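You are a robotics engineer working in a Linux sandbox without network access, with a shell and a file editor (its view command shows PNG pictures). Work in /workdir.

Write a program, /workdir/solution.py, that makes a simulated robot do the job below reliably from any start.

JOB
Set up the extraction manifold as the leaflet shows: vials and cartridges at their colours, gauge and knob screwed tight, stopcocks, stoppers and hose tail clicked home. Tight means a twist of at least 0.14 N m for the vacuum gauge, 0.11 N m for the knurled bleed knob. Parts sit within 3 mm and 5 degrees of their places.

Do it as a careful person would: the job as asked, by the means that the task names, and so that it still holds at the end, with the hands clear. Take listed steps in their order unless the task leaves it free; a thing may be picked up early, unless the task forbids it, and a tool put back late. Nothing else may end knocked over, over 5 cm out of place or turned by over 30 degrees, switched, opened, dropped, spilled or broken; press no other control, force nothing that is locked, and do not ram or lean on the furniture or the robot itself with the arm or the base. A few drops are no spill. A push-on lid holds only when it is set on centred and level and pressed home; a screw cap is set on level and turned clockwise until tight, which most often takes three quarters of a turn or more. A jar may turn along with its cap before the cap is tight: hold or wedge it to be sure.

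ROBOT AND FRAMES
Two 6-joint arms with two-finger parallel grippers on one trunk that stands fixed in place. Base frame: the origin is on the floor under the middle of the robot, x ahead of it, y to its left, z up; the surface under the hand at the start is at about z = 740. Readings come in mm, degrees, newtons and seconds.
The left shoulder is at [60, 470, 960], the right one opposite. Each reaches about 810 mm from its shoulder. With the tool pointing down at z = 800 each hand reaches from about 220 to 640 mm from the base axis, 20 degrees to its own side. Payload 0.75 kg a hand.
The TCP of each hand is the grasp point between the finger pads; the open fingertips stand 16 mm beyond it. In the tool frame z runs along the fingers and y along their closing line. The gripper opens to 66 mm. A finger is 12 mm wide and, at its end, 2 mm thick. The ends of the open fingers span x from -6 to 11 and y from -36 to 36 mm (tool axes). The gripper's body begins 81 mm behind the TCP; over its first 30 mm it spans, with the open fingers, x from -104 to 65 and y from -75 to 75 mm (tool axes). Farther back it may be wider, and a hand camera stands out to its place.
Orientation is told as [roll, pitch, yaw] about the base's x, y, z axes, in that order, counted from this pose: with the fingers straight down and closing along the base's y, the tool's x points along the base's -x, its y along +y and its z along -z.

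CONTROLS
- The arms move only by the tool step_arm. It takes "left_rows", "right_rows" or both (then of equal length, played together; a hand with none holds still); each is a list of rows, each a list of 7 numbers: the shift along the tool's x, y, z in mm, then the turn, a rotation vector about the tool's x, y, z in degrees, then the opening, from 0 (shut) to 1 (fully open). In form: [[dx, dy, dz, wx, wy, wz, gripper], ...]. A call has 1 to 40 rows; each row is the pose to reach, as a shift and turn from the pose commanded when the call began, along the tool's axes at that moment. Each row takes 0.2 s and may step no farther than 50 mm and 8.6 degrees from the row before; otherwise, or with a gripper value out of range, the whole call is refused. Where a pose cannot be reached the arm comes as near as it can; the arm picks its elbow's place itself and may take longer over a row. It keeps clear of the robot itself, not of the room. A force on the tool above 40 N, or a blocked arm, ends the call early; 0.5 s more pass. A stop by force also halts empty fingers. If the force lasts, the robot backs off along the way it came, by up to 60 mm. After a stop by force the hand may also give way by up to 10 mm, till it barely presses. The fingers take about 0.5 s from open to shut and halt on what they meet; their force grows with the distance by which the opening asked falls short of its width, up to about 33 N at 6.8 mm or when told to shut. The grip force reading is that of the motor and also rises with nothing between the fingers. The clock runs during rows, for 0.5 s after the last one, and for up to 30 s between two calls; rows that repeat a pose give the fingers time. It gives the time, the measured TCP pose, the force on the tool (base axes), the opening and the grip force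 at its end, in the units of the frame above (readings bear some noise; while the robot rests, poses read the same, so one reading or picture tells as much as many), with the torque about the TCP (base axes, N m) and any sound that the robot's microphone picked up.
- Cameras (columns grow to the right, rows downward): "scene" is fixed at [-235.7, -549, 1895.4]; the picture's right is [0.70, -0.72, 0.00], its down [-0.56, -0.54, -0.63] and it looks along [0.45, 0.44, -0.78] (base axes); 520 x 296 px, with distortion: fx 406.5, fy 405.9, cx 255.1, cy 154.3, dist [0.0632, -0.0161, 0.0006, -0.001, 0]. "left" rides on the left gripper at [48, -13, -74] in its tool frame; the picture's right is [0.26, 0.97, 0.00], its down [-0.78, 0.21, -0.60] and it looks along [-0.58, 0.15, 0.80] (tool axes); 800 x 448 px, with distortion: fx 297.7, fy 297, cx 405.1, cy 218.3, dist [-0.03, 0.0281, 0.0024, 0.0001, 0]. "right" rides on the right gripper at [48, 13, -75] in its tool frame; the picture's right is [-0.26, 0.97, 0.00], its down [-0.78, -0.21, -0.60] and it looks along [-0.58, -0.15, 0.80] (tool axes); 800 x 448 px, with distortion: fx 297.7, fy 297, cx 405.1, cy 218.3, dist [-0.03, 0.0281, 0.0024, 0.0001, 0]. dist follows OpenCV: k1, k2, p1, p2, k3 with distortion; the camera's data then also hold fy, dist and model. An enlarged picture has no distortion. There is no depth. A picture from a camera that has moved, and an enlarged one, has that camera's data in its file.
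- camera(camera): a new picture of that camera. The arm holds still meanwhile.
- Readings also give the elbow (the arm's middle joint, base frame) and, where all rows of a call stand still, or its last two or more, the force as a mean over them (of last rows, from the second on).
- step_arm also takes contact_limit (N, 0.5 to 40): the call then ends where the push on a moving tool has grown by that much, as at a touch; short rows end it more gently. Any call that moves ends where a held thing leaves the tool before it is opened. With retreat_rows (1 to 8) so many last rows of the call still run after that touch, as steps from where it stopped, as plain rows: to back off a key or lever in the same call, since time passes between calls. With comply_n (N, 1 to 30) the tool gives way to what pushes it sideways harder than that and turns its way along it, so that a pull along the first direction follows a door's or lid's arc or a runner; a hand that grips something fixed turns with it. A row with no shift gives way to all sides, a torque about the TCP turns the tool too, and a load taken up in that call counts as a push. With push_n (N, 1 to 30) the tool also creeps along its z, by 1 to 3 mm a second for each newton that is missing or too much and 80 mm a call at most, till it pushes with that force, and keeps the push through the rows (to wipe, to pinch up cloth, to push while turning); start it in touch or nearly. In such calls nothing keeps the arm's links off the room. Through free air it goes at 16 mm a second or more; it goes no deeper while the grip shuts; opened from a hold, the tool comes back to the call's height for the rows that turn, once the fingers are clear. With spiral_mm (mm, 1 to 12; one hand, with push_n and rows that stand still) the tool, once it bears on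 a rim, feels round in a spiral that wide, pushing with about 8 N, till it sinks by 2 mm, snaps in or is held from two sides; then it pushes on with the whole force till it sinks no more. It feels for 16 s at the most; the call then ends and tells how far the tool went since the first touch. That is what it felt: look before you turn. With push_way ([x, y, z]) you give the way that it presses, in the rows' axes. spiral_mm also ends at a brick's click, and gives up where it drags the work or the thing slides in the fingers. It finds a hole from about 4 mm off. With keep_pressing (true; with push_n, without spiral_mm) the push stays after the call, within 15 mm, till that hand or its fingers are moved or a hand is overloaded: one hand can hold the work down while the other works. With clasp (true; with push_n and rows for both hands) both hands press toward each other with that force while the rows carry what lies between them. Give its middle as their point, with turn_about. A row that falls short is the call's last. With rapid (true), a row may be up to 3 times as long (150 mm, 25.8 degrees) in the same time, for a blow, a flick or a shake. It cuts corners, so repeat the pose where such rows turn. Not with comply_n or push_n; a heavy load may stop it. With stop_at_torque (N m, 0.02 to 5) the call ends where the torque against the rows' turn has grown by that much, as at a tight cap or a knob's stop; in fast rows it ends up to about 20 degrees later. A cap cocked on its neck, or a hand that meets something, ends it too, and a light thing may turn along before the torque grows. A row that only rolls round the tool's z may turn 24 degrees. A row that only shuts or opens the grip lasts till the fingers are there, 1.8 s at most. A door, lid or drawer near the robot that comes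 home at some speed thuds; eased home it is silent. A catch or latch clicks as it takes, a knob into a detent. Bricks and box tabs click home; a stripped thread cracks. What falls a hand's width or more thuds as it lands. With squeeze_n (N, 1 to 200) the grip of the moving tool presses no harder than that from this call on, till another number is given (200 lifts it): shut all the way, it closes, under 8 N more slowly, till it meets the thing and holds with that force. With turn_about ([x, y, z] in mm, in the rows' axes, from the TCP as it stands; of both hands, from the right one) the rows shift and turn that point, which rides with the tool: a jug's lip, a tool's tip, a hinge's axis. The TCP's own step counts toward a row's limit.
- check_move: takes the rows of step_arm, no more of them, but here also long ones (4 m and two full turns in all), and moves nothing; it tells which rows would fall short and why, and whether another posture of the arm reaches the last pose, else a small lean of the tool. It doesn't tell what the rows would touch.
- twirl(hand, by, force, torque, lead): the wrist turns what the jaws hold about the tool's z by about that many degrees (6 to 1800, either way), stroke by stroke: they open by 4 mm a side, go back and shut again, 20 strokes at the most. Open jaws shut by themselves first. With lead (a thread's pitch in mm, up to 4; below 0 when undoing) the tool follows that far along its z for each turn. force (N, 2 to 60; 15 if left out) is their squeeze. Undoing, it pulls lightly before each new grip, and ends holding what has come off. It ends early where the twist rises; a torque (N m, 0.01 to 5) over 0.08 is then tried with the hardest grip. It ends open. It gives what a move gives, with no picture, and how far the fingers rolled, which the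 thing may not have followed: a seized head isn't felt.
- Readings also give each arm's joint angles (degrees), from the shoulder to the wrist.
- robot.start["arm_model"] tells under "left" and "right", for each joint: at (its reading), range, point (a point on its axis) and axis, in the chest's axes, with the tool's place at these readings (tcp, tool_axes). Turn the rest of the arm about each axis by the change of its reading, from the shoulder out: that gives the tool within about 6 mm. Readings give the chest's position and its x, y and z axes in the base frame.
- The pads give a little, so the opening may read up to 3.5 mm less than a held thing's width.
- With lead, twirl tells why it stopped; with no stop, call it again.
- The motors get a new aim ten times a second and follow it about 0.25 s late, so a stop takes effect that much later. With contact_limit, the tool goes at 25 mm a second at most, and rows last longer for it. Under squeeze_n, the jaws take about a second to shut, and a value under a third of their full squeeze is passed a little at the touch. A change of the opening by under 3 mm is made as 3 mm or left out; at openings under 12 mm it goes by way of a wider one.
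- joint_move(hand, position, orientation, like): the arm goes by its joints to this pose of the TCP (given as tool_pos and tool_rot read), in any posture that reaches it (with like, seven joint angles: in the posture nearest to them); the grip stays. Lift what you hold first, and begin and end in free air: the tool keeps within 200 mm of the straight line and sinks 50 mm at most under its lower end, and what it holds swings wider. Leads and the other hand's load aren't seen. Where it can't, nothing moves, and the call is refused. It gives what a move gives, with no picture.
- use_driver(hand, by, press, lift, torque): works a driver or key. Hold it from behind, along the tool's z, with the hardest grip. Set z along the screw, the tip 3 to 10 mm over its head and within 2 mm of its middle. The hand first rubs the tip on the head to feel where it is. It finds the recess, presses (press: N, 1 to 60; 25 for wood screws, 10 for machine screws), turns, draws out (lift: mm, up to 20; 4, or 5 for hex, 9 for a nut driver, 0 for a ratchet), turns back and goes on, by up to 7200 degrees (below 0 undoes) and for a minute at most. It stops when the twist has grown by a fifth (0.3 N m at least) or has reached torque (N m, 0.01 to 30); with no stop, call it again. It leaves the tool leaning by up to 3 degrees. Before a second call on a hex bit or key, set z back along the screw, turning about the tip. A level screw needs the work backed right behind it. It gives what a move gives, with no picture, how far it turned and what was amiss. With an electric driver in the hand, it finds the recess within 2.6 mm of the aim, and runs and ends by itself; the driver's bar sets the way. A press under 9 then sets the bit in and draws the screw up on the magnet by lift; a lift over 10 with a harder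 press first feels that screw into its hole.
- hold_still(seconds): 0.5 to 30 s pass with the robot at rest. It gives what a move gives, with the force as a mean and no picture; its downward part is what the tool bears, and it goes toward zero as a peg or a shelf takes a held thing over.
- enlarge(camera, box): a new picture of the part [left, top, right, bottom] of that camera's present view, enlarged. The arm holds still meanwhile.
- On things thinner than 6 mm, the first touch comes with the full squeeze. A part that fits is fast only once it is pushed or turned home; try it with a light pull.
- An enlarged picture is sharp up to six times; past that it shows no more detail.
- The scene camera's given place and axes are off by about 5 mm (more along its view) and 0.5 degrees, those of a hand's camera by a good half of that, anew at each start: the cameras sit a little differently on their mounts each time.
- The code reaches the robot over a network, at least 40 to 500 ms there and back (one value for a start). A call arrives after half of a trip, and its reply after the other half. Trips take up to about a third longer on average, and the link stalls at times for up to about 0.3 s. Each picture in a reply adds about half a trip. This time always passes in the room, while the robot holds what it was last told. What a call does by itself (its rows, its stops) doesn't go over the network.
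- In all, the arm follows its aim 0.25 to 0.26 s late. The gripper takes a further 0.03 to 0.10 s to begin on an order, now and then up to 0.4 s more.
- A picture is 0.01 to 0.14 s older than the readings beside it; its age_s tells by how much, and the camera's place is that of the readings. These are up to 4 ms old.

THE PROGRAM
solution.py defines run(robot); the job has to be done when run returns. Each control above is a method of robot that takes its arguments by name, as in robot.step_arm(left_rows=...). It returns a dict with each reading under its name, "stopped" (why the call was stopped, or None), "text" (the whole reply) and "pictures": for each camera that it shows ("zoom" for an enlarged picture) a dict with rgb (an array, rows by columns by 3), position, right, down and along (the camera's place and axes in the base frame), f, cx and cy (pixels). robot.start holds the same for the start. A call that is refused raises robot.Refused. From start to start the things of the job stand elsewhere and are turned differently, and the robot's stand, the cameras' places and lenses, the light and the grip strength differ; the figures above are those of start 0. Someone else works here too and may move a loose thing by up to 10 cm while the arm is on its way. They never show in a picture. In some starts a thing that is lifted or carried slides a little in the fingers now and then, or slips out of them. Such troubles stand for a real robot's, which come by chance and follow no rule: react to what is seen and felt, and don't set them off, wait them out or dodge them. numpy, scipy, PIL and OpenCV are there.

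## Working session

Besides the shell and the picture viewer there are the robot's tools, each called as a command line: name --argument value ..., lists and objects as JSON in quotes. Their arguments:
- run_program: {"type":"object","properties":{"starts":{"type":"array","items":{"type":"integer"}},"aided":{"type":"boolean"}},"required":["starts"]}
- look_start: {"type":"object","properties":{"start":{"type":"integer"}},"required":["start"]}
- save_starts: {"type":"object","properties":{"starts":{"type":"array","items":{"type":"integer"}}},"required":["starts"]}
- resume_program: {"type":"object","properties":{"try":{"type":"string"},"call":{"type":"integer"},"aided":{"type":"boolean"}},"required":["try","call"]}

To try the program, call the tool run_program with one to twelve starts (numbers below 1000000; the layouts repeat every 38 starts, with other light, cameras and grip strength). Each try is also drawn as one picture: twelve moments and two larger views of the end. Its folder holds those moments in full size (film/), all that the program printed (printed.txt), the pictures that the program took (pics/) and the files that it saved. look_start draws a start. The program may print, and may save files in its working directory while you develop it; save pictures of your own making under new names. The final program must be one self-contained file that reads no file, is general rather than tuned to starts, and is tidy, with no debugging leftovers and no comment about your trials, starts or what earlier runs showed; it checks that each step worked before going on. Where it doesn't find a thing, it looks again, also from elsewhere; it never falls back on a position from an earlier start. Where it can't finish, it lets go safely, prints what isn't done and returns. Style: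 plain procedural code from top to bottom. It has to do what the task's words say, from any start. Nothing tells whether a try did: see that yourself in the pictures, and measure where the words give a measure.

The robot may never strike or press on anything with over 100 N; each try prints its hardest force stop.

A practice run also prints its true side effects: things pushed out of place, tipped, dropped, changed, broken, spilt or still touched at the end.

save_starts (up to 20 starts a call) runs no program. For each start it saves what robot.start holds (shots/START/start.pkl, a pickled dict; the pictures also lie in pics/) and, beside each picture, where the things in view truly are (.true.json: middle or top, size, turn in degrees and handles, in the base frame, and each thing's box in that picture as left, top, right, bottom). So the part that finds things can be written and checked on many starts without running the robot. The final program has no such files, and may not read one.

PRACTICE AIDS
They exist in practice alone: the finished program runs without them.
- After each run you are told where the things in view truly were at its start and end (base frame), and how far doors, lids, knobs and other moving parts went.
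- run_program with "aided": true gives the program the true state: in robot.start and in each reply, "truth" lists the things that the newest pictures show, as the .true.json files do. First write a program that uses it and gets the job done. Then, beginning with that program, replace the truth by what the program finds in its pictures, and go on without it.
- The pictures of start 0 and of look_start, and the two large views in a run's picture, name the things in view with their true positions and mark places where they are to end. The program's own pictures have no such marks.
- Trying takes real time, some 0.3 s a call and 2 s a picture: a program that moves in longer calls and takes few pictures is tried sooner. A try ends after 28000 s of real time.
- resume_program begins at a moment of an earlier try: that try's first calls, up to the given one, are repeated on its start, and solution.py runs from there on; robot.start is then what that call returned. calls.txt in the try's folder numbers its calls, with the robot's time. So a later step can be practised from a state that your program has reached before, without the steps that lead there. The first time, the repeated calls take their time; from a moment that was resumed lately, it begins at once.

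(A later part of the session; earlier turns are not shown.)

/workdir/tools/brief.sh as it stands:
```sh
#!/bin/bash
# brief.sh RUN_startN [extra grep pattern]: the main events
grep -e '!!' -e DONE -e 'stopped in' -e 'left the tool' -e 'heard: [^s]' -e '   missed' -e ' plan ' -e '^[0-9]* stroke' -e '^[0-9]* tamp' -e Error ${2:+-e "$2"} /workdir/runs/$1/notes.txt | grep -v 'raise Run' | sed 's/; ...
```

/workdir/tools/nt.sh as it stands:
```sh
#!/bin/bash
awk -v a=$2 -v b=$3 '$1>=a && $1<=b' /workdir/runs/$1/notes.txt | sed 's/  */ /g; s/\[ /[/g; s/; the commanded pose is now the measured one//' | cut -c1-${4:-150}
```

run_program --starts '[118,121,127,128,129,131,134,135,137,145,148,150]'

```text
start 118: the program ran to its end; ended at 2320 s after 1160 calls; force stops 0; side effects: none; picture: runs/037_start118/film.png
truly, at the start (base frame, mm): glass manifold chamber middle [455.0, 171.0, 797.0], turned 97.0 degrees; vial carrier middle [271.0, 500.0, 788.0], turned -85.0 degrees; manifold cover middle [641.0, 546.0, 772.0], turned 13.0 degrees; red collection vial middle [423.0, 508.0, 786.0], turned -165.0 degrees; red extraction cartridge middle [505.0, -133.0, 790.0], turned -90.0 degrees; yellow collection vial middle [411.0, 678.0, 786.0], turned 178.0 degrees; yellow extraction cartridge middle [638.0, -208.0, 782.0], turned -132.0 degrees; green collection vial middle [460.0, 436.0, 786.0], turned 110.0 degrees; green extraction cartridge middle [482.0, -41.0, 782.0], turned 76.0 degrees; blue collection vial middle [447.0, 620.0, 786.0], turned 93.0 degrees; blue extraction cartridge middle [505.0, -177.0, 790.0], turned -90.0 degrees; stopcock middle [336.0, 28.0, 745.0], turned 161.0 degrees; stopcock middle [441.0, -133.0, 769.0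], turned -90.0 degrees; stopcock middle [441.0, -177.0, 769.0], turned -90.0 degrees; stopcock middle [441.0, -221.0, 769.0], turned -90.0 degrees; port stopper middle [385.0, -89.0, 763.0], turned -90.0 degrees
truly, at the end (base frame, mm): glass manifold chamber middle [448.0, 172.0, 797.0], turned 99.0 degrees; vial carrier middle [456.0, 120.0, 796.0], turned 99.0 degrees; manifold cover middle [456.0, 120.0, 863.0], turned 99.0 degrees; red extraction cartridge middle [469.0, 37.0, 942.0], turned 4.0 degrees; yellow extraction cartridge middle [463.0, 80.0, 942.0], turned 169.0 degrees; green extraction cartridge middle [450.0, 159.0, 942.0], turned 138.0 degrees; blue extraction cartridge middle [444.0, 202.0, 942.0], turned -142.0 degrees; stopcock middle [447.0, 203.0, 890.0], turned 102.0 degrees; stopcock middle [454.0, 160.0, 890.0], turned 98.0 degrees; port stopper middle [430.0, 53.0, 884.0], turned -21.0 degrees; port stopper middle [411.0, 175.0, 884.0], turned 5.0 degrees; vacuum gauge middle [401.0, 292.0, 799.0], turned -46.0 degrees; hose tail middle [456.0, 329.0, 799.0], turned 63.0 degrees
cpu 199 calls 1160 MB 300

start 121: the program ran to its end; ended at 2358 s after 1067 calls; force stops 0; side effects: none; picture: runs/037_start121/film.png
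truly, at the start (base frame, mm): glass manifold chamber middle [466.0, 190.0, 797.0], turned 82.0 degrees; vial carrier middle [276.0, 497.0, 788.0], turned -94.0 degrees; manifold cover middle [598.0, 540.0, 772.0], turned -175.0 degrees; red collection vial middle [331.0, 306.0, 786.0], turned 161.0 degrees; red extraction cartridge middle [596.0, -146.0, 782.0], turned -31.0 degrees; yellow collection vial middle [383.0, 694.0, 786.0], turned -167.0 degrees; yellow extraction cartridge middle [505.0, -221.0, 790.0], turned -90.0 degrees; green collection vial middle [480.0, 438.0, 786.0], turned 24.0 degrees; green extraction cartridge middle [536.0, 2.0, 752.0], turned -6.0 degrees; blue collection vial middle [391.0, 643.0, 786.0], turned -112.0 degrees; blue extraction cartridge middle [573.0, -215.0, 782.0], turned 83.0 degrees; stopcock middle [419.0, -47.0, 745.0], turned 93.0 degrees; stopcock middle [441.0, -133.0, 769.0], turned -90.0 degrees; stopcock middle [441.0, -177.0, 769.0], turned -90.0 degrees; stopcock middle [559.0, -289.0, 745.0], turned 14.0 degrees; port stopper middle [387.0, -26.0, 746.0], turned 10.0 degrees
truly, at the end (base frame, mm): glass manifold chamber middle [462.0, 193.0, 797.0], turned 83.0 degrees; vial carrier middle [455.0, 141.0, 796.0], turned 83.0 degrees; manifold cover middle [455.0, 138.0, 863.0], turned 83.0 degrees; red collection vial middle [444.0, 58.0, 798.0], turned 103.0 degrees; red extraction cartridge middle [445.0, 55.0, 942.0], turned 15.0 degrees; yellow extraction cartridge middle [450.0, 99.0, 942.0], turned 43.0 degrees; green extraction cartridge middle [460.0, 178.0, 942.0], turned -104.0 degrees; blue extraction cartridge middle [465.0, 222.0, 942.0], turned 92.0 degrees; stopcock middle [464.0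, 178.0, 890.0], turned 85.0 degrees; stopcock middle [449.0, 55.0, 890.0], turned 85.0 degrees; stopcock middle [455.0, 98.0, 890.0], turned 85.0 degrees; stopcock middle [469.0, 221.0, 890.0], turned 83.0 degrees; port stopper middle [427.0, 204.0, 884.0], turned -148.0 degrees; port stopper middle [412.0, 81.0, 884.0], turned 38.0 degrees; vacuum gauge middle [450.0, 321.0, 799.0], turned -176.0 degrees; hose tail middle [513.0, 342.0, 799.0], turned 30.0 degrees
cpu 177 calls 1067 MB 292

start 127: the program ran to its end; ended at 1943 s after 1006 calls; force stops 0; side effects: none; picture: runs/037_start127/film.png
truly, at the start (base frame, mm): glass manifold chamber middle [482.0, 265.0, 797.0], turned -91.0 degrees; vial carrier middle [304.0, 556.0, 788.0], turned -102.0 degrees; manifold cover middle [655.0, 662.0, 772.0], turned -67.0 degrees; red collection vial middle [484.0, 534.0, 786.0], turned 38.0 degrees; red extraction cartridge middle [548.0, -5.0, 782.0], turned 12.0 degrees; yellow collection vial middle [516.0, 594.0, 786.0], turned 105.0 degrees; yellow extraction cartridge middle [526.0, -215.0, 752.0], turned -172.0 degrees; green collection vial middle [354.0, 350.0, 786.0], turned -151.0 degrees; green extraction cartridge middle [505.0, 11.0, 790.0], turned -90.0 degrees; blue collection vial middle [492.0, 649.0, 786.0], turned -39.0 degrees; blue extraction cartridge middle [564.0, 51.0, 782.0], turned -92.0 degrees; stopcock middle [377.0, 127.0, 745.0], turned 87.0 degrees; stopcock middle [441.0, -33.0, 769.0], turned -90.0 degrees; stopcock middle [441.0, -77.0, 769.0], turned -90.0 degrees; stopcock middle [360.0, -186.0, 745.0], turned 46.0 degrees; port stopper middle [376.0, 76.0, 746.0], turned 41.0 degrees
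truly, at the end (base frame, mm): glass manifold chamber middle [478.0, 264.0, 797.0], turned -92.0 degrees; vial carrier middle [479.0, 319.0, 796.0], turned -92.0 degrees; manifold cover middle [480.0, 319.0, 863.0], turned -92.0 degrees; red collection vial middle [481.0, 403.0, 798.0], turned -145.0 degrees; red extraction cartridge middle [483.0, 403.0, 942.0], turned -73.0 degrees; yellow extraction cartridge middle [481.0, 359.0, 942.0], turned -21.0 degrees; green collection vial middle [477.0, 280.0, 798.0], turned -63.0 degrees; green extraction cartridge middle [478.0, 279.0, 942.0], turned -165.0 degrees; blue collection vial middle [476.0, 234.0, 798.0], turned 119.0 degrees; blue extraction cartridge middle [477.0, 235.0, 942.0], turned 74.0 degrees; stopcock middle [479.0, 403.0, 890.0], turned -93.0 degrees; stopcock middle [474.0, 279.0, 890.0], turned -94.0 degrees; stopcock middle [473.0, 235.0, 890.0], turned -90.0 degrees; stopcock middle [477.0, 359.0, 890.0], turned -93.0 degrees; port stopper middle [518.0, 380.0, 884.0], turned 86.0 degrees; port stopper middle [514.0, 256.0, 884.0], turned -122.0 degrees
cpu 160 calls 1006 MB 281

start 128: the program ran to its end; ended at 2220 s after 962 calls; force stops 0; side effects: none; picture: runs/037_start128/film.png
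truly, at the start (base frame, mm): glass manifold chamber middle [334.0, 300.0, 797.0], turned -125.0 degrees; vial carrier middle [251.0, 618.0, 788.0], turned -97.0 degrees; manifold cover middle [470.0, 610.0, 772.0], turned -90.0 degrees; red collection vial middle [349.0, 568.0, 786.0], turned -88.0 degrees; red extraction cartridge middle [544.0, 107.0, 782.0], turned -92.0 degrees; yellow collection vial middle [354.0, 783.0, 786.0], turned 20.0 degrees; yellow extraction cartridge middle [513.0, -148.0, 782.0], turned -156.0 degrees; green collection vial middle [362.0, 509.0, 786.0], turned -92.0 degrees; green extraction cartridge middle [423.0, -2.0, 790.0], turned -89.0 degrees; blue collection vial middle [359.0, 629.0, 786.0], turned 60.0 degrees; blue extraction cartridge middle [425.0, -90.0, 790.0], turned -89.0 degrees; stopcock middle [290.0, 75.0, 745.0], turned -129.0 degrees; stopcock middle [360.0, -47.0, 769.0], turned -89.0 degrees; stopcock middle [361.0, -91.0, 769.0], turned -89.0 degrees; stopcock middle [362.0, -135.0, 769.0], turned -89.0 degrees; port stopper middle [303.0, -5.0, 763.0], turned -89.0 degrees
truly, at the end (base frame, mm): glass manifold chamber middle [333.0, 300.0, 797.0], turned -126.0 degrees; vial carrier middle [366.0, 342.0, 796.0], turned -126.0 degrees; manifold cover middle [364.0, 344.0, 863.0], turned -126.0 degrees; red extraction cartridge middle [413.0, 412.0, 942.0], turned 165.0 degrees; yellow extraction cartridge middle [387.0, 376.0, 942.0], turned -53.0 degrees; green extraction cartridge middle [340.0, 311.0, 942.0], turned 35.0 degrees; blue extraction cartridge middle [314.0, 276.0, 942.0], turned 3.0 degrees; stopcock middle [311.0, 278.0, 890.0], turned -127.0 degrees; stopcock middle [384.0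, 378.0, 890.0], turned -125.0 degrees; port stopper middle [429.0, 373.0, 884.0], turned 29.0 degrees; port stopper middle [356.0, 272.0, 884.0], turned 45.0 degrees; vacuum gauge middle [282.0, 181.0, 799.0], turned 67.0 degrees; knurled bleed knob middle [244.0, 231.0, 792.0], turned 158.0 degrees; hose tail middle [217.0, 194.0, 799.0], turned -58.0 degrees
cpu 169 calls 962 MB 294

start 129: the program ran to its end; ended at 2703 s after 1345 calls; force stops 0; side effects: none; picture: runs/037_start129/film.png
truly, at the start (base frame, mm): glass manifold chamber middle [417.0, 129.0, 797.0], turned 6.0 degrees; vial carrier middle [242.0, 349.0, 788.0], turned -87.0 degrees; manifold cover middle [531.0, 487.0, 772.0], turned -100.0 degrees; red collection vial middle [412.0, 451.0, 786.0], turned -77.0 degrees; red extraction cartridge middle [455.0, -183.0, 790.0], turned -90.0 degrees; yellow collection vial middle [363.0, 611.0, 786.0], turned -72.0 degrees; yellow extraction cartridge middle [532.0, -226.0, 782.0], turned -159.0 degrees; green collection vial middle [349.0, 266.0, 786.0], turned -60.0 degrees; green extraction cartridge middle [552.0, -107.0, 782.0], turned -70.0 degrees; blue collection vial middle [418.0, 364.0, 786.0], turned -113.0 degrees; blue extraction cartridge middle [455.0, -227.0, 790.0], turned -90.0 degrees; stopcock middle [446.0, -79.0, 745.0], turned -105.0 degrees; stopcock middle [391.0, -183.0, 769.0], turned -90.0 degrees; stopcock middle [391.0, -227.0, 769.0], turned -90.0 degrees; stopcock middle [493.0, -357.0, 745.0], turned -152.0 degrees; port stopper middle [278.0, 11.0, 746.0], turned -5.0 degrees
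truly, at the end (base frame, mm): glass manifold chamber middle [387.0, 154.0, 797.0], turned 18.0 degrees; vial carrier middle [334.0, 138.0, 796.0], turned 18.0 degrees; manifold cover middle [335.0, 137.0, 863.0], turned 18.0 degrees; red extraction cartridge middle [255.0, 111.0, 942.0], turned 2.0 degrees; yellow extraction cartridge middle [297.0, 125.0, 942.0], turned 152.0 degrees; green extraction cartridge middle [373.0, 149.0, 942.0], turned 13.0 degrees; blue extraction cartridge middle [415.0, 163.0, 942.0], turned -131.0 degrees; stopcock middle [256.0, 107.0, 890.0], turned 18.0 degrees; stopcock middle [416.0, 159.0, 890.0], turned 17.0 degrees; stopcock middle [374.0, 145.0, 890.0], turned 16.0 degrees; stopcock middle [298.0, 121.0, 890.0], turned 19.0 degrees; port stopper middle [265.0, 152.0, 884.0], turned 142.0 degrees; port stopper middle [383.0, 190.0, 884.0], turned -164.0 degrees; vacuum gauge middle [499.0, 219.0, 799.0], turned 120.0 degrees; knurled bleed knob middle [500.0, 156.0, 792.0], turned -41.0 degrees; hose tail middle [544.0, 170.0, 799.0], turned -19.0 degrees
cpu 223 calls 1345 MB 282

start 131: the program ran to its end; ended at 2182 s after 1000 calls; force stops 0; side effects: none; picture: runs/037_start131/film.png
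truly, at the start (base frame, mm): glass manifold chamber middle [482.0, 269.0, 797.0], turned -92.0 degrees; vial carrier middle [296.0, 538.0, 788.0], turned -79.0 degrees; manifold cover middle [590.0, 616.0, 772.0], turned -85.0 degrees; red collection vial middle [468.0, 598.0, 786.0], turned -157.0 degrees; red extraction cartridge middle [598.0, 39.0, 782.0], turned 44.0 degrees; yellow collection vial middle [360.0, 835.0, 786.0], turned 128.0 degrees; yellow extraction cartridge middle [611.0, -46.0, 782.0], turned 88.0 degrees; green collection vial middle [345.0, 376.0, 786.0], turned -159.0 degrees; green extraction cartridge middle [574.0, 163.0, 782.0], turned -89.0 degrees; blue collection vial middle [416.0, 576.0, 786.0], turned -98.0 degrees; blue extraction cartridge middle [505.0, -77.0, 790.0], turned -90.0 degrees; stopcock middle [441.0, 11.0, 769.0], turned -90.0 degrees; stopcock middle [441.0, -33.0, 769.0], turned -90.0 degrees; stopcock middle [441.0, -77.0, 769.0], turned -90.0 degrees; stopcock middle [583.0, -205.0, 745.0], turned -28.0 degrees; port stopper middle [382.0, 61.0, 746.0], turned 153.0 degrees
truly, at the end (base frame, mm): glass manifold chamber middle [478.0, 268.0, 797.0], turned -94.0 degrees; vial carrier middle [482.0, 322.0, 796.0], turned -94.0 degrees; manifold cover middle [481.0, 322.0, 863.0], turned -94.0 degrees; red extraction cartridge middle [486.0, 406.0, 942.0], turned -36.0 degrees; yellow extraction cartridge middle [484.0, 362.0, 942.0], turned 80.0 degrees; green extraction cartridge middle [478.0, 282.0, 942.0], turned 157.0 degrees; blue collection vial middle [475.0, 238.0, 798.0], turned 151.0 degrees; blue extraction cartridge middle [475.0, 238.0, 942.0], turned 35.0 degrees; stopcock middle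 [480.0, 362.0, 890.0], turned -95.0 degrees; stopcock middle [474.0, 282.0, 890.0], turned -95.0 degrees; stopcock middle [471.0, 238.0, 890.0], turned -94.0 degrees; stopcock middle [483.0, 406.0, 890.0], turned -96.0 degrees; port stopper middle [521.0, 381.0, 884.0], turned 157.0 degrees; port stopper middle [513.0, 258.0, 884.0], turned -31.0 degrees; vacuum gauge middle [498.0, 141.0, 799.0], turned -167.0 degrees; knurled bleed knob middle [439.0, 163.0, 792.0], turned 111.0 degrees
cpu 163 calls 1000 MB 281

start 134: the program ran to its end; ended at 2508 s after 1158 calls; force stops 3, the hardest at 40 N; side effects: none; picture: runs/037_start134/film.png
truly, at the start (base frame, mm): glass manifold chamber middle [470.0, 70.0, 797.0], turned -1.0 degrees; vial carrier middle [273.0, 442.0, 788.0], turned -88.0 degrees; manifold cover middle [642.0, 458.0, 772.0], turned 104.0 degrees; red collection vial middle [302.0, 274.0, 786.0], turned -84.0 degrees; red extraction cartridge middle [621.0, -194.0, 782.0], turned 18.0 degrees; yellow collection vial middle [363.0, 494.0, 786.0], turned -129.0 degrees; yellow extraction cartridge middle [636.0, -271.0, 782.0], turned 145.0 degrees; green collection vial middle [469.0, 276.0, 786.0], turned -95.0 degrees; green extraction cartridge middle [469.0, -174.0, 790.0], turned -102.0 degrees; blue collection vial middle [489.0, 462.0, 786.0], turned -128.0 degrees; blue extraction cartridge middle [683.0, -182.0, 782.0], turned 60.0 degrees; stopcock middle [406.0, -160.0, 769.0], turned -102.0 degrees; stopcock middle [397.0, -203.0, 769.0], turned -102.0 degrees; stopcock middle [388.0, -246.0, 769.0], turned -102.0 degrees; stopcock middle [580.0, -270.0, 745.0], turned 30.0 degrees; port stopper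 middle [351.0, -149.0, 763.0], turned -102.0 degrees
truly, at the end (base frame, mm): glass manifold chamber middle [435.0, 91.0, 797.0], turned 19.0 degrees; vial carrier middle [384.0, 75.0, 796.0], turned 19.0 degrees; manifold cover middle [383.0, 72.0, 863.0], turned 19.0 degrees; red collection vial middle [304.0, 48.0, 798.0], turned -152.0 degrees; red extraction cartridge middle [304.0, 44.0, 942.0], turned 134.0 degrees; yellow extraction cartridge middle [345.0, 58.0, 942.0], turned 177.0 degrees; green extraction cartridge middle [421.0, 85.0, 942.0], turned 165.0 degrees; blue extraction cartridge middle [463.0, 100.0, 942.0], turned 117.0 degrees; stopcock middle [347.0, 55.0, 890.0], turned 20.0 degrees; stopcock middle [464.0, 96.0, 890.0], turned 17.0 degrees; stopcock middle [423.0, 82.0, 890.0], turned 26.0 degrees; stopcock middle [306.0, 40.0, 890.0], turned 21.0 degrees; port stopper middle [430.0, 126.0, 884.0], turned 171.0 degrees; port stopper middle [313.0, 85.0, 884.0], turned -9.0 degrees; vacuum gauge middle [545.0, 159.0, 799.0], turned 73.0 degrees; knurled bleed knob middle [547.0, 97.0, 792.0], turned 16.0 degrees
cpu 214 calls 1158 MB 292

start 135: the program ran to its end; ended at 1226 s after 590 calls; force stops 2, the hardest at 40 N; side effects: none; picture: runs/037_start135/film.png
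truly, at the start (base frame, mm): glass manifold chamber middle [552.0, 135.0, 797.0], turned -80.0 degrees; vial carrier middle [340.0, 420.0, 788.0], turned -94.0 degrees; manifold cover middle [736.0, 495.0, 772.0], turned 141.0 degrees; red collection vial middle [565.0, 407.0, 786.0], turned -102.0 degrees; red extraction cartridge middle [578.0, -81.0, 782.0], turned -41.0 degrees; yellow collection vial middle [556.0, 533.0, 786.0], turned -119.0 degrees; yellow extraction cartridge middle [630.0, -149.0, 782.0], turned -79.0 degrees; green collection vial middle [433.0, 303.0, 786.0], turned 59.0 degrees; green extraction cartridge middle [519.0, -78.0, 782.0], turned 95.0 degrees; blue collection vial middle [480.0, 462.0, 786.0], turned -147.0 degrees; blue extraction cartridge middle [555.0, -227.0, 790.0], turned -90.0 degrees; stopcock middle [491.0, -139.0, 769.0], turned -90.0 degrees; stopcock middle [491.0, -183.0, 769.0], turned -90.0 degrees; stopcock middle [491.0, -227.0, 769.0], turned -90.0 degrees; stopcock middle [469.0, -337.0, 745.0], turned 100.0 degrees; port stopper middle [425.0, -33.0, 746.0], turned 94.0 degrees
truly, at the end (base frame, mm): glass manifold chamber middle [522.0, 165.0, 797.0], turned -99.0 degrees; vial carrier middle [531.0, 219.0, 796.0], turned -99.0 degrees; manifold cover middle [736.0, 495.0, 772.0], turned 141.0 degrees; red collection vial middle [544.0, 301.0, 798.0], turned -98.0 degrees; red extraction cartridge middle [578.0, -81.0, 782.0], turned -41.0 degrees; yellow collection vial middle [537.0, 258.0, 798.0], turned 169.0 degrees; yellow extraction cartridge middle [630.0, -149.0, 782.0], turned -79.0 degrees; green collection vial middle [525.0, 180.0, 798.0], turned -40.0 degrees; green extraction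 cartridge middle [519.0, -78.0, 782.0], turned 95.0 degrees; blue collection vial middle [518.0, 136.0, 798.0], turned 123.0 degrees; blue extraction cartridge middle [555.0, -227.0, 790.0], turned -90.0 degrees; stopcock middle [491.0, -139.0, 769.0], turned -90.0 degrees; stopcock middle [491.0, -183.0, 769.0], turned -90.0 degrees; stopcock middle [491.0, -227.0, 769.0], turned -90.0 degrees; stopcock middle [469.0, -337.0, 745.0], turned 100.0 degrees; port stopper middle [425.0, -33.0, 746.0], turned 94.0 degrees
STOP there is no grip for the cover ['cover', 'stopper', 'stopper', 'stopcock', 'stopcock', 'stopcock', 'stopcock', 'red cartridge', 'yellow cartridge', 'green cartridge', 'blue cartridge']
cpu 131 calls 590 MB 283

start 137: the program ran to its end; ended at 2138 s after 1026 calls; force stops 0; side effects: none; picture: runs/037_start137/film.png
truly, at the start (base frame, mm): glass manifold chamber middle [424.0, 258.0, 797.0], turned -162.0 degrees; vial carrier middle [295.0, 533.0, 788.0], turned -80.0 degrees; manifold cover middle [566.0, 723.0, 772.0], turned 78.0 degrees; red collection vial middle [425.0, 534.0, 786.0], turned -123.0 degrees; red extraction cartridge middle [456.0, -27.0, 790.0], turned -65.0 degrees; yellow collection vial middle [382.0, 738.0, 786.0], turned -97.0 degrees; yellow extraction cartridge middle [671.0, -79.0, 782.0], turned -105.0 degrees; green collection vial middle [480.0, 496.0, 786.0], turned -22.0 degrees; green extraction cartridge middle [596.0, 100.0, 782.0], turned 54.0 degrees; blue collection vial middle [428.0, 661.0, 786.0], turned -102.0 degrees; blue extraction cartridge middle [654.0, -13.0, 782.0], turned -178.0 degrees; stopcock middle [333.0, 8.0, 745.0], turned -124.0 degrees;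 stopcock middle [398.0, -54.0, 769.0], turned -65.0 degrees; stopcock middle [416.0, -94.0, 769.0], turned -65.0 degrees; stopcock middle [435.0, -134.0, 769.0], turned -65.0 degrees; port stopper middle [328.0, -38.0, 763.0], turned -65.0 degrees
truly, at the end (base frame, mm): glass manifold chamber middle [422.0, 260.0, 797.0], turned -163.0 degrees; vial carrier middle [474.0, 274.0, 796.0], turned -163.0 degrees; manifold cover middle [473.0, 276.0, 863.0], turned -163.0 degrees; red collection vial middle [554.0, 299.0, 798.0], turned -73.0 degrees; red extraction cartridge middle [553.0, 302.0, 942.0], turned -17.0 degrees; yellow collection vial middle [512.0, 287.0, 798.0], turned 179.0 degrees; green extraction cartridge middle [435.0, 264.0, 942.0], turned 56.0 degrees; blue collection vial middle [393.0, 249.0, 798.0], turned -26.0 degrees; blue extraction cartridge middle [392.0, 251.0, 942.0], turned 36.0 degrees; stopcock middle [391.0, 255.0, 890.0], turned -164.0 degrees; stopcock middle [552.0, 305.0, 890.0], turned -162.0 degrees; stopcock middle [433.0, 268.0, 890.0], turned -162.0 degrees; port stopper middle [424.0, 223.0, 884.0], turned 130.0 degrees; port stopper middle [543.0, 260.0, 884.0], turned -35.0 degrees; vacuum gauge middle [310.0, 196.0, 799.0], turned 60.0 degrees; knurled bleed knob middle [310.0, 258.0, 792.0], turned -2.0 degrees
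cpu 168 calls 1026 MB 289

start 145: the program ran to its end; ended at 2273 s after 1072 calls; force stops 0; side effects: none; picture: runs/037_start145/film.png
truly, at the start (base frame, mm): glass manifold chamber middle [360.0, 144.0, 797.0], turned -89.0 degrees; vial carrier middle [257.0, 510.0, 788.0], turned -88.0 degrees; manifold cover middle [588.0, 558.0, 772.0], turned -155.0 degrees; red collection vial middle [468.0, 398.0, 786.0], turned -52.0 degrees; red extraction cartridge middle [539.0, -174.0, 782.0], turned -75.0 degrees; yellow collection vial middle [345.0, 567.0, 786.0], turned -160.0 degrees; yellow extraction cartridge middle [674.0, -131.0, 782.0], turned 118.0 degrees; green collection vial middle [524.0, 338.0, 786.0], turned -154.0 degrees; green extraction cartridge middle [493.0, -17.0, 782.0], turned -24.0 degrees; blue collection vial middle [410.0, 415.0, 786.0], turned -59.0 degrees; blue extraction cartridge middle [450.0, -199.0, 790.0], turned -85.0 degrees; stopcock middle [379.0, -117.0, 769.0], turned -85.0 degrees; stopcock middle [382.0, -161.0, 769.0], turned -85.0 degrees; stopcock middle [386.0, -205.0, 769.0], turned -85.0 degrees; stopcock middle [545.0, -244.0, 745.0], turned -179.0 degrees; port stopper middle [323.0, -122.0, 763.0], turned -85.0 degrees
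truly, at the end (base frame, mm): glass manifold chamber middle [361.0, 145.0, 797.0], turned -89.0 degrees; vial carrier middle [361.0, 197.0, 796.0], turned -89.0 degrees; manifold cover middle [359.0, 199.0, 863.0], turned -89.0 degrees; red extraction cartridge middle [358.0, 283.0, 942.0], turned 67.0 degrees; yellow extraction cartridge middle [359.0, 239.0, 942.0], turned -103.0 degrees; green extraction cartridge middle [360.0, 159.0, 942.0], turned -36.0 degrees; blue extraction cartridge middle [361.0, 115.0, 942.0], turned 32.0 degrees; stopcock middle [356.0, 159.0, 890.0], turned -88.0 degrees; stopcock middle [355.0, 239.0, 890.0], turned -90.0 degrees; stopcock middle [354.0, 283.0, 890.0], turned -90.0 degrees; port stopper middle [396.0, 137.0, 884.0], turned 166.0 degrees; port stopper middle [395.0, 261.0, 884.0], turned 170.0 degrees
cpu 185 calls 1072 MB 298

start 148: the program ran to its end; ended at 2357 s after 1098 calls; force stops 0; side effects: none; picture: runs/037_start148/film.png
truly, at the start (base frame, mm): glass manifold chamber middle [377.0, 64.0, 797.0], turned -89.0 degrees; vial carrier middle [285.0, 398.0, 788.0], turned -96.0 degrees; manifold cover middle [560.0, 244.0, 772.0], turned -102.0 degrees; red collection vial middle [390.0, 391.0, 786.0], turned -5.0 degrees; red extraction cartridge middle [677.0, -205.0, 782.0], turned -159.0 degrees; yellow collection vial middle [467.0, 491.0, 786.0], turned 101.0 degrees; yellow extraction cartridge middle [614.0, -327.0, 782.0], turned -77.0 degrees; green collection vial middle [268.0, 139.0, 786.0], turned -101.0 degrees; blue collection vial middle [481.0, 418.0, 786.0], turned -52.0 degrees; blue extraction cartridge middle [622.0, -249.0, 782.0], turned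 -179.0 degrees; stopcock middle [506.0, -69.0, 745.0], turned -170.0 degrees; stopcock middle [441.0, -233.0, 769.0], turned -90.0 degrees; stopcock middle [441.0, -277.0, 769.0], turned -90.0 degrees; stopcock middle [418.0, -424.0, 745.0], turned 141.0 degrees; port stopper middle [414.0, -142.0, 746.0], turned 43.0 degrees; port stopper middle [385.0, -233.0, 763.0], turned -90.0 degrees
truly, at the end (base frame, mm): glass manifold chamber middle [376.0, 62.0, 797.0], turned -89.0 degrees; vial carrier middle [374.0, 118.0, 796.0], turned -90.0 degrees; manifold cover middle [375.0, 115.0, 863.0], turned -89.0 degrees; red extraction cartridge middle [374.0, 199.0, 942.0], turned -93.0 degrees; yellow extraction cartridge middle [375.0, 155.0, 942.0], turned -124.0 degrees; green extraction cartridge middle [376.0, 76.0, 942.0], turned -121.0 degrees; blue extraction cartridge middle [376.0, 31.0, 942.0], turned -144.0 degrees; stopcock middle [371.0, 155.0, 890.0], turned -90.0 degrees; stopcock middle [372.0, 75.0, 890.0], turned -90.0 degrees; stopcock middle [370.0, 199.0, 890.0], turned -90.0 degrees; port stopper middle [412.0, 54.0, 884.0], turned 152.0 degrees; vacuum gauge middle [405.0, -63.0, 799.0], turned -89.0 degrees; knurled bleed knob middle [345.0, -46.0, 792.0], turned -166.0 degrees; hose tail middle [345.0, -92.0, 799.0], turned -34.0 degrees
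cpu 183 calls 1098 MB 292

start 150: the program ran to its end; ended at 2245 s after 1151 calls; force stops 0; side effects: none; picture: runs/037_start150/film.png
truly, at the start (base frame, mm): glass manifold chamber middle [400.0, 185.0, 797.0], turned -25.0 degrees; vial carrier middle [264.0, 446.0, 788.0], turned -89.0 degrees; manifold cover middle [500.0, 587.0, 772.0], turned 86.0 degrees; red collection vial middle [387.0, 549.0, 786.0], turned -112.0 degrees; red extraction cartridge middle [569.0, -52.0, 782.0], turned -7.0 degrees; yellow collection vial middle [338.0, 664.0, 786.0], turned 136.0 degrees; yellow extraction cartridge middle [581.0, -195.0, 782.0], turned -107.0 degrees; green collection vial middle [385.0, 357.0, 786.0], turned 5.0 degrees; green extraction cartridge middle [548.0, -17.0, 752.0], turned 100.0 degrees; blue collection vial middle [284.0, 591.0, 786.0], turned -11.0 degrees; blue extraction cartridge middle [616.0, -115.0, 782.0], turned -163.0 degrees; stopcock middle [368.0, 7.0, 745.0], turned 100.0 degrees; stopcock middle [391.0, -83.0, 769.0], turned -90.0 degrees; stopcock middle [391.0, -127.0, 769.0], turned -90.0 degrees; stopcock middle [426.0, -247.0, 745.0], turned 80.0 degrees; port stopper middle [286.0, 33.0, 746.0], turned -146.0 degrees
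truly, at the end (base frame, mm): glass manifold chamber middle [383.0, 189.0, 797.0], turned -27.0 degrees; manifold cover middle [336.0, 213.0, 863.0], turned -27.0 degrees; red extraction cartridge middle [261.0, 251.0, 942.0], turned 52.0 degrees; yellow extraction cartridge middle [300.0, 231.0, 942.0], turned 75.0 degrees; green extraction cartridge middle [372.0, 195.0, 942.0], turned 150.0 degrees; blue extraction cartridge middle [411.0, 175.0, 942.0], turned -179.0 degrees; stopcock middle [298.0, 227.0, 890.0], turned -25.0 degrees; stopcock middle [370.0, 191.0, 890.0], turned -26.0 degrees; stopcock middle [409.0, 171.0, 890.0], turned -25.0 degrees; stopcock middle [259.0, 247.0, 890.0], turned -27.0 degrees; port stopper middle [296.0, 273.0, 884.0], turned 86.0 degrees; port stopper middle [407.0, 217.0, 884.0], turned 153.0 degrees; vacuum gauge middle [508.0, 157.0, 799.0], turned -95.0 degrees; knurled bleed knob middle [465.0, 112.0, 792.0], turned 163.0 degrees; hose tail middle [506.0, 91.0, 799.0], turned 53.0 degrees
cpu 204 calls 1151 MB 281
```

```bash
cd /workdir; for s in 118 121 127 128 129 131; do echo "== $s"; W=130 tools/brief.sh 037_start$s | grep -- "!!\|missed\|>>\|tamp\|slide\|lying\|shove" | cut -c1-420; done
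```

```text
== 118
 274 plan hose tail right tilt 180 h0 total 25.30 ('leaning', ([256., -39., 750.])); 322 plan hose tail left tilt -50 h7.25 total 8.08 ; 336 !! the hose tail is not where it was; 344 plan hose tail left tilt -40 h7.25 total 9.21 ; missed 10.06 10.30; -> 426
 426 plan knob left tilt 20 h20 total 3.37 ; missed 3.66; 482 stroke knob left 8.87 90 -20 0; -> 768
 768 plan gauge right tilt 0 h23.40 total 5.22 ('upright', ([285., -15., 740.])); 808 plan gauge left tilt 0 h23.40 total 2.23 ; 820 !! the gauge is not where it was; 848 plan gauge left tilt 30 h23.40 total 2.91 ; missed 6.80 7.43; 915 stroke gauge left 4.48 285 0 0; -> 1059
 1880 plan stopcock left tilt -110 h34.50 total 18.70 ('lying', ([287., 18., 747.])); 1925 plan stopcock left tilt 70 h34.50 total 8.73 ; 1985 tamp left 0 0.47; -> 2013
== 121
 351 plan knob left tilt 30 h20 total 4.01 ; missed 4.07; 404 stroke knob left 8.60 105 -20 0; -> 700
 1725 plan stopcock right tilt 180 h0 total 25.04 ('lying', ([268., -34., 747.])); 1779 plan stopcock left tilt 50 h29.80 total 8.80 ; 1838 tamp left 0 0.44; -> 1869
 1869 plan stopcock right tilt 50 h29.80 total 13.24 ('plugged', ([ 387., -130., 750.])); 1932 plan stopcock left tilt 40 h34.50 total 4.46 ; 1981 tamp left 0 0.47; -> 2018
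 2136 plan green cartridge right tilt -120 h33.33 total 14.75 ('lying', ([290., -12., 751.])); 2186 plan green cartridge left tilt -40 h50 total 5.15 ; -> 2248
== 127
 234 plan hose tail left tilt 70 h7.25 total 9.96 ; 264 >> 113 the held thing left the tool; 264 !! the left hand was stopped: the held thing left the tool; 280 plan hose tail left tilt -50 h7.25 total 7.90 ; 285 !! the hose tail is not where it was; 297 plan hose tail left tilt 70 h7.25 total 12.71 ; 343 tamp left 0 0.38; -> 366
 542 plan knob left tilt 10 h20 total 3.35 ; missed 4.77; 595 stroke knob left 8.77 90 -20 0; -> 877
 1531 plan stopcock left tilt -100 h34.50 total 18.75 ('lying', ([339., 69., 747.])); 1540 !! the stopcock needs another grip; 1550 plan stopcock left tilt 90 h34.50 total 19.90 ('lying', ([425., -28., 765.])); 1601 plan stopcock left tilt 50 h34.50 total 8.89 ; 1649 plan stopcock left tilt 0 h29.80 total 2.82 ; -> 1688
== 128
 631 plan knob left tilt 0 h20 total 3.85 ; missed 3.34; 690 stroke knob left 9.10 75 -10 0; -> 1048
 1346 plan cover left tilt 0 h50.75 total 1.67 ; 1373 !! the cover is not where it was; 1385 plan cover left tilt 0 h50.75 total 1.67 ; -> 1449
 1793 plan stopcock left tilt -90 h34.50 total 15.75 ('lying', ([385., 47., 747.])); 1848 plan stopcock left tilt 50 h29.80 total 7.95 ; 1898 plan stopcock left tilt 0 h29.80 total 2.80 ; -> 1943
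== 129
 554 plan knob left tilt 40 h20 total 6.81 ; missed 3.57; 604 stroke knob left 9.45 60 0 0; -> 1035
 1048 plan gauge right tilt 140 h23.40 total 14.42 ('lying', ([342., -65., 762.])); 1100 plan gauge left tilt 70 h23.40 total 7.01 ; missed 4.14 4.22; 1191 !! the gauge has not stayed where it was put; 1232 plan gauge left tilt -90 h18.60 total 14.73 ('lying', ([399., 9., 762.])); 1277 plan gauge left tilt 60 h28.20 total 5.97 ; 1317 stroke gauge left 4.56 285 0 0; -> 1452
 1728 plan cover left tilt 0 h50.75 total 1.66 ; 1748 !! the cover is not where it was; 1757 plan cover left tilt 0 h50.75 total 1.66 ; -> 1816
 1875 plan stopper right tilt 100 h14.50 total 15.59 ('lying', ([304., -39., 746.])); 1907 >> 933 the held thing left the tool; 1907 !! the right arm was stopped on its way: the held thing left the tool; 1918 plan stopper right tilt -120 h11 total 16.85 ('lying', ([352., -74., 746.])); 1971 plan stopper left tilt -50 h14.50 total 6.89 ; -> 2028
 2042 plan stopcock right tilt 50 h34.50 total 7.71 ; missed 13.88; 2078 !! the right arm cannot go straight there; 2114 plan stopcock right tilt 50 h34.50 total 7.79 ; 2158 plan stopcock left tilt 0 h25.10 total 2.38 ; 2182 >> 1076 heard: pop; -> 2189
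 2202 plan stopcock right tilt 40 h34.50 total 5.23 ; 2255 tamp left 0 0.47; -> 2285
== 131
 774 plan knob left tilt 10 h20 total 3.52 ; missed 4.63; 824 stroke knob left 8.88 105 -20 0; -> 1108
 1514 plan stopper left tilt 70 h11 total 12.74 ; 1563 >> 688 the held thing left the tool; 1563 !! the stopper slipped out; 1580 tamp left 0 0.45; -> 1603
 1732 plan stopcock left tilt 10 h34.50 total 4 ; 1774 plan stopcock left tilt 0 h25.10 total 2.62 ; 1791 >> 807 heard: pop; -> 1798
```

```bash
cd /workdir; for s in 134 135 137 145 148 150; do echo "== $s"; W=130 tools/brief.sh 037_start$s | grep -- "!!\|missed\|>>\|tamp\|slide\|lying\|shove" | cut -c1-520; done
```

```text
== 134
 345 plan hose tail left tilt -80 h23 total 21.92 ('leaning', ([544., 538., 750.])); 418 plan hose tail left tilt -40 h7.25 total 8.41 ; 436 >> 166 the held thing left the tool; 436 !! the left hand was stopped: the held thing left the tool; 450 plan hose tail left tilt 50 h7.25 total 8.54 ; 505 tamp left 0 0.45; -> 534
 534 plan knob right tilt 0 h20 total 7.98 ('upright', ([327., -71., 740.])); 579 plan knob left tilt 10 h20 total 4.10 ; missed 4.62; 637 stroke knob left 10.17 90 -10 0; -> 960
 1209 >> 503 the force on the tool passed its limit at 40 N (the readings are from after the stop); 1244 >> 518 the force on the tool passed its limit at 40 N (the readings are from after the stop); 1274 >> 531 the force on the tool passed its limit at 40 N (the readings are from after the stop); 1284 plan carrier left tilt 0 h71 total 1.78 ; -> 1370
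 1757 plan stopcock right tilt 40 h34.50 total 6.02 ; 1814 tamp left 0 0.57; -> 1848
 1863 plan stopcock right tilt 30 h34.50 total 3.85 ; 1910 !! the stopcock does not sit in its place; 1928 plan stopcock left tilt 0 h34.50 total 3.10 ; 1970 plan stopcock left tilt 0 h34.50 total 3.12 ;** -> 2036
 2111 plan stopcock right tilt 90 h34.50 total 25.65 ('lying', ([372., -54., 747.])); 2164 plan stopcock right tilt 60 h29.80 total 12.57 ('plugged', ([ 343., -194., 750.])); 2224 plan stopcock right tilt 10 h29.80 total 2.55 ; -> 2269
== 135
 509 plan knob right tilt 40 h20 total 5.88 ; missed 3.15; 567 stroke knob left 8.65 90 -20 0; -> 856
 876 >> 387 the force on the tool passed its limit at 40 N (the readings are from after the stop); 898 >> 399 the force on the tool passed its limit at 40 N (the readings are from after the stop); 906 plan carrier left tilt 0 h71 total 1.63 ; -> 979
 1154 !! there is no grip for the cover;************ 1216 !! STOP there is no grip for the cover;
== 137
 544 plan knob left tilt 20 h20 total 3.86 ; missed 4.60; 592 stroke knob left 9.46 75 -10 0; -> 940
 1129 plan green vial left tilt 0 h83 total 2.52 ; missed 35.81; -> 1199
 1386 plan stopper left tilt 130 h14.50 total 17.07 ('lying', ([343., 66., 746.])); 1443 plan stopper left tilt -50 h14.50 total 6.43 ; -> 1487
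 1717 plan stopcock left tilt -70 h34.50 total 10.79 ; missed 8.52; 1787 tamp left 0 0.47; -> 1813
 1860 plan yellow cartridge right tilt -50 h58.33 total 8.96 ('plugged', ([326., -38., 748.])); missed 7.99; 1927 plan yellow cartridge left tilt 10 h33.33 total 2.18 ; -> 1975
== 145
 305 plan hose tail right tilt 0 h11 total 4.06 ; 364 tamp right 0 0.38; -> 385
 559 plan knob right tilt 10 h20 total 3.42 ; missed 3.84; 616 stroke knob left 8.85 90 -10 0; -> 934
 1403 plan stopcock right tilt 40 h34.50 total 6.08 ; 1449 !! the stopcock does not sit in its place; 1467 plan stopcock left tilt 0 h25.10 total 2.29 ; -> 1504
 1582 plan stopcock left tilt 40 h34.50 total 7.18 ; 1638 tamp left 0 0.44; -> 1668
 1684 plan stopcock right tilt 100 h34.50 total 26.94 ('lying', ([275., -69., 747.])); 1743 plan stopcock left tilt -80 h34.50 total 29.14 ('lying', ([212., -4., 747.])); 1803 plan stopcock left tilt -70 h34.50 total 16.20 (None, ([357., 289., 872.])); 1867 plan stopcock left tilt 0 h29.80 total 2.69 ; -> 1916
 1972 plan green cartridge left tilt -30 h33.33 total 4.47 ; missed 9.24; -> 2045
== 148
 621 plan knob right tilt 0 h20 total 3.29 ; missed 4.19; 678 stroke knob right 8.79 90 20 0; -> 1027
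 1110 plan blue vial left tilt 0 h83 total 2.61 ; missed 35.82; -> 1185
 1448 plan stopper right tilt -80 h11 total 16.87 ('lying', ([ 278., -111., 746.])); 1496 plan stopper left tilt 70 h14.50 total 8.89 ; -> 1555
 1674 plan stopcock right tilt -110 h34.50 total 25.77 ('lying', ([ 483., -400., 747.])); 1739 plan stopcock right tilt 50 h29.80 total 12.57 (None, ([375., 159., 870.])); 1807 plan stopcock left tilt 0 h25.10 total 2.50 ; -> 1848
 1956 plan blue cartridge right tilt 30 h33.33 total 2.65 ; missed 11.01; 2020 >> 928 heard: pop; 2022 !! the stopcock under the blue cartridge has come loose; 2061 plan blue cartridge right tilt 30 h33.33 total 2.41 ; -> 2112
== 150
 590 plan knob right tilt -140 h17.75 total 27.62 ('lying', ([ 429., -164., 771.])); 647 plan knob right tilt 70 h15.50 total 13.81 ; missed 3.88 3.98 2.17; 727 stroke knob left 9.54 60 0 0; -> 1085
 1148 plan blue vial left tilt 0 h83 total 2.54 ; 1196 !! the blue vial does not sit in its place; -> 1207
 1344 plan cover left tilt 0 h50.75 total 1.66 ; missed 0; -> 1412
 1638 plan stopcock left tilt -90 h34.50 total 20.79 ('lying', ([406., 57., 747.])); 1696 plan stopcock left tilt -40 h29.80 total 11.31 ; 1739 tamp left 0 0.44; -> 1766
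 1976 plan green cartridge right tilt -120 h33.33 total 16.56 ('lying', ([346., 46., 751.])); 2044 plan green cartridge left tilt -70 h25 total 8.03 ; -> 2080
```

```bash
cd /workdir; tools/nt.sh 037_start135 1145 1175 200 | head -24; grep " slide \| slid " runs/037_start135/notes.txt | sed 's/np.float64([0-9.]*)//; s/  */ /g' | cut -c1-150; python tools/t_why.py 037_start135 1170 cover | cut -c1-220; grep -n "leaflet" runs/037_start135/notes.txt | cut -c1-160
```

```text
1148 sink 0 [0.35 0.17 1.54] [3.1, -1.2, 4.8] 26.90
1149 sink 0 [0.39 0.27 0.34] [3.8, -0.5, 4.3] 26.90
1154 refit red vial 0.75 0.75 244 [0.31 0.14 -0.34] [0.37 -0.09 0.47] [0. 0.01 1. 754.08]
1154 off red vial [-0.19 0.28 -0.34 0.36 0.22 90.03]
1154 DONE red vial
1154 off cover [-305.38 163.33 -93.22 0.07 -0.16 -119.66]
1154 in the way cover 1.69 []
1154 !! there is no grip for the cover
1162 plate cover 0.95 [226] [0.48 1.43 2.18 0.01 0.31 -0.2 ] sd [0.18 0.19 0.34 0.07]
1162 off cover [-304.39 162.2 -91.04 0.39 0.02 -119.86]
1162 in the way cover 1.60 []
1162 !! there is no grip for the cover
1167 plate cover 0.94 [226] [-0.25 -0.61 0.48 -0.07 -0.27 -0.03] sd [0.2 0.21 0.37 0.08]
1167 off cover [-304.78 162.72 -90.56 0.06 -0.07 -119.89]
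1167 in the way cover 1.62 []
1167 !! there is no grip for the cover
1172 plate cover 0.94 [200] [1.87 -1.34 -2.86 0.14 -0.22 -0.17] sd [0.3 0.42 0.71 0.15]
1172 off cover [-306.88 161.79 -93.42 -0.09 -0.34 -120.06]
1172 in the way cover 1.68 []
1172 !! there is no grip for the cover
199 slide 34.11 0.00 1500 ('left', array([ 89., -51., 114.]), , array([-78.71, -24.05, 0. , 0. , -0. , -36.16]))
264 slid [ 3.5 -6.57 0.49 -0.22 -0.2 2.69]
264 slide 1.00 2.14 0 None
856 slide 137.12 2.14 1448 ('left', array([116., 23., 114.]), , array([33.83, 58.3 , -0. , 0. , 0. , 16.36]))
884 slid [-22.49 -20.42 1.4 -0.22 -0.26 -4.82]
884 slide 80.38 1.19 550 ('left', array([116., 23., 114.]), , array([19.45, 17.9 , 0. , -0. , 0. , 6.52]))
906 slid [-10.16 -6.69 0.38 0.05 0.03 -2.05]
906 slide 0.00 0.83 0 None
[array([744.69, 484.07, 780.3 ])]
12.1 left 40 54.625 12 [ 0.64 -0.11 -0.76] [  4.31  54.37  60.93 -18.52  28.68  29.56] 11 {}
11.8 left -40 54.625 12 [ 0.64 -0.11 -0.76] [   4.38   54.01   62.12  -19.2    27.92 -149.65] 11 {}
11.7 left 40 50.75 12 [ 0.64 -0.11 -0.76] [  4.3   54.77  60.92 -18.79  28.31  29.87] 11 {}
11.5 left -40 58.5 12 [ 0.64 -0.11 -0.76] [   4.27   55.03   60.29  -18.5    28.65 -150.48] 10 {}
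11.4 left -40 50.75 12 [ 0.64 -0.11 -0.76] [   4.37   54.42   62.1   -19.48   27.55 -149.33] 10 {}
11.3 left 40 46.875 12 [ 0.64 -0.11 -0.76] [  4.3   55.19  60.9  -19.07  27.94  30.17] 10 {}
11.2 left -40 54.625 12 [ 0.61  0.22 -0.76] [ -3.11  55.3   59.45  30.85  32.68 136.81] 10 {}
11.1 left 40 58.5 12 [ 0.64 -0.11 -0.76] [  4.2   55.41  59.06 -17.85  29.43  28.76] 10 {}
11.1 left -50 54.625 12 [ 0.7  -0.33 -0.64] [  9.31  55.42  65.02 -59.64  30.86 -98.09] 10 {}
11.1 left -40 54.625 12 [ 0.64 -0.11 -0.76] [   4.27   55.44   60.27  -18.76   28.28 -150.18] 10 {}
11.0 left 50 54.625 12 [ 0.7  -0.33 -0.64] [  9.17  55.5   64.27 -58.56  31.08  80.59] 10 {}
10.9 left -40 46.875 12 [ 0.64 -0.11 -0.76] [   4.37   54.84   62.07  -19.77   27.19 -149.01] 10 {}
29:199 leaflet 0.66 [72 11 99 76] [818.63  84.77 873.97] [-0.88 -0.01  0.47]
```

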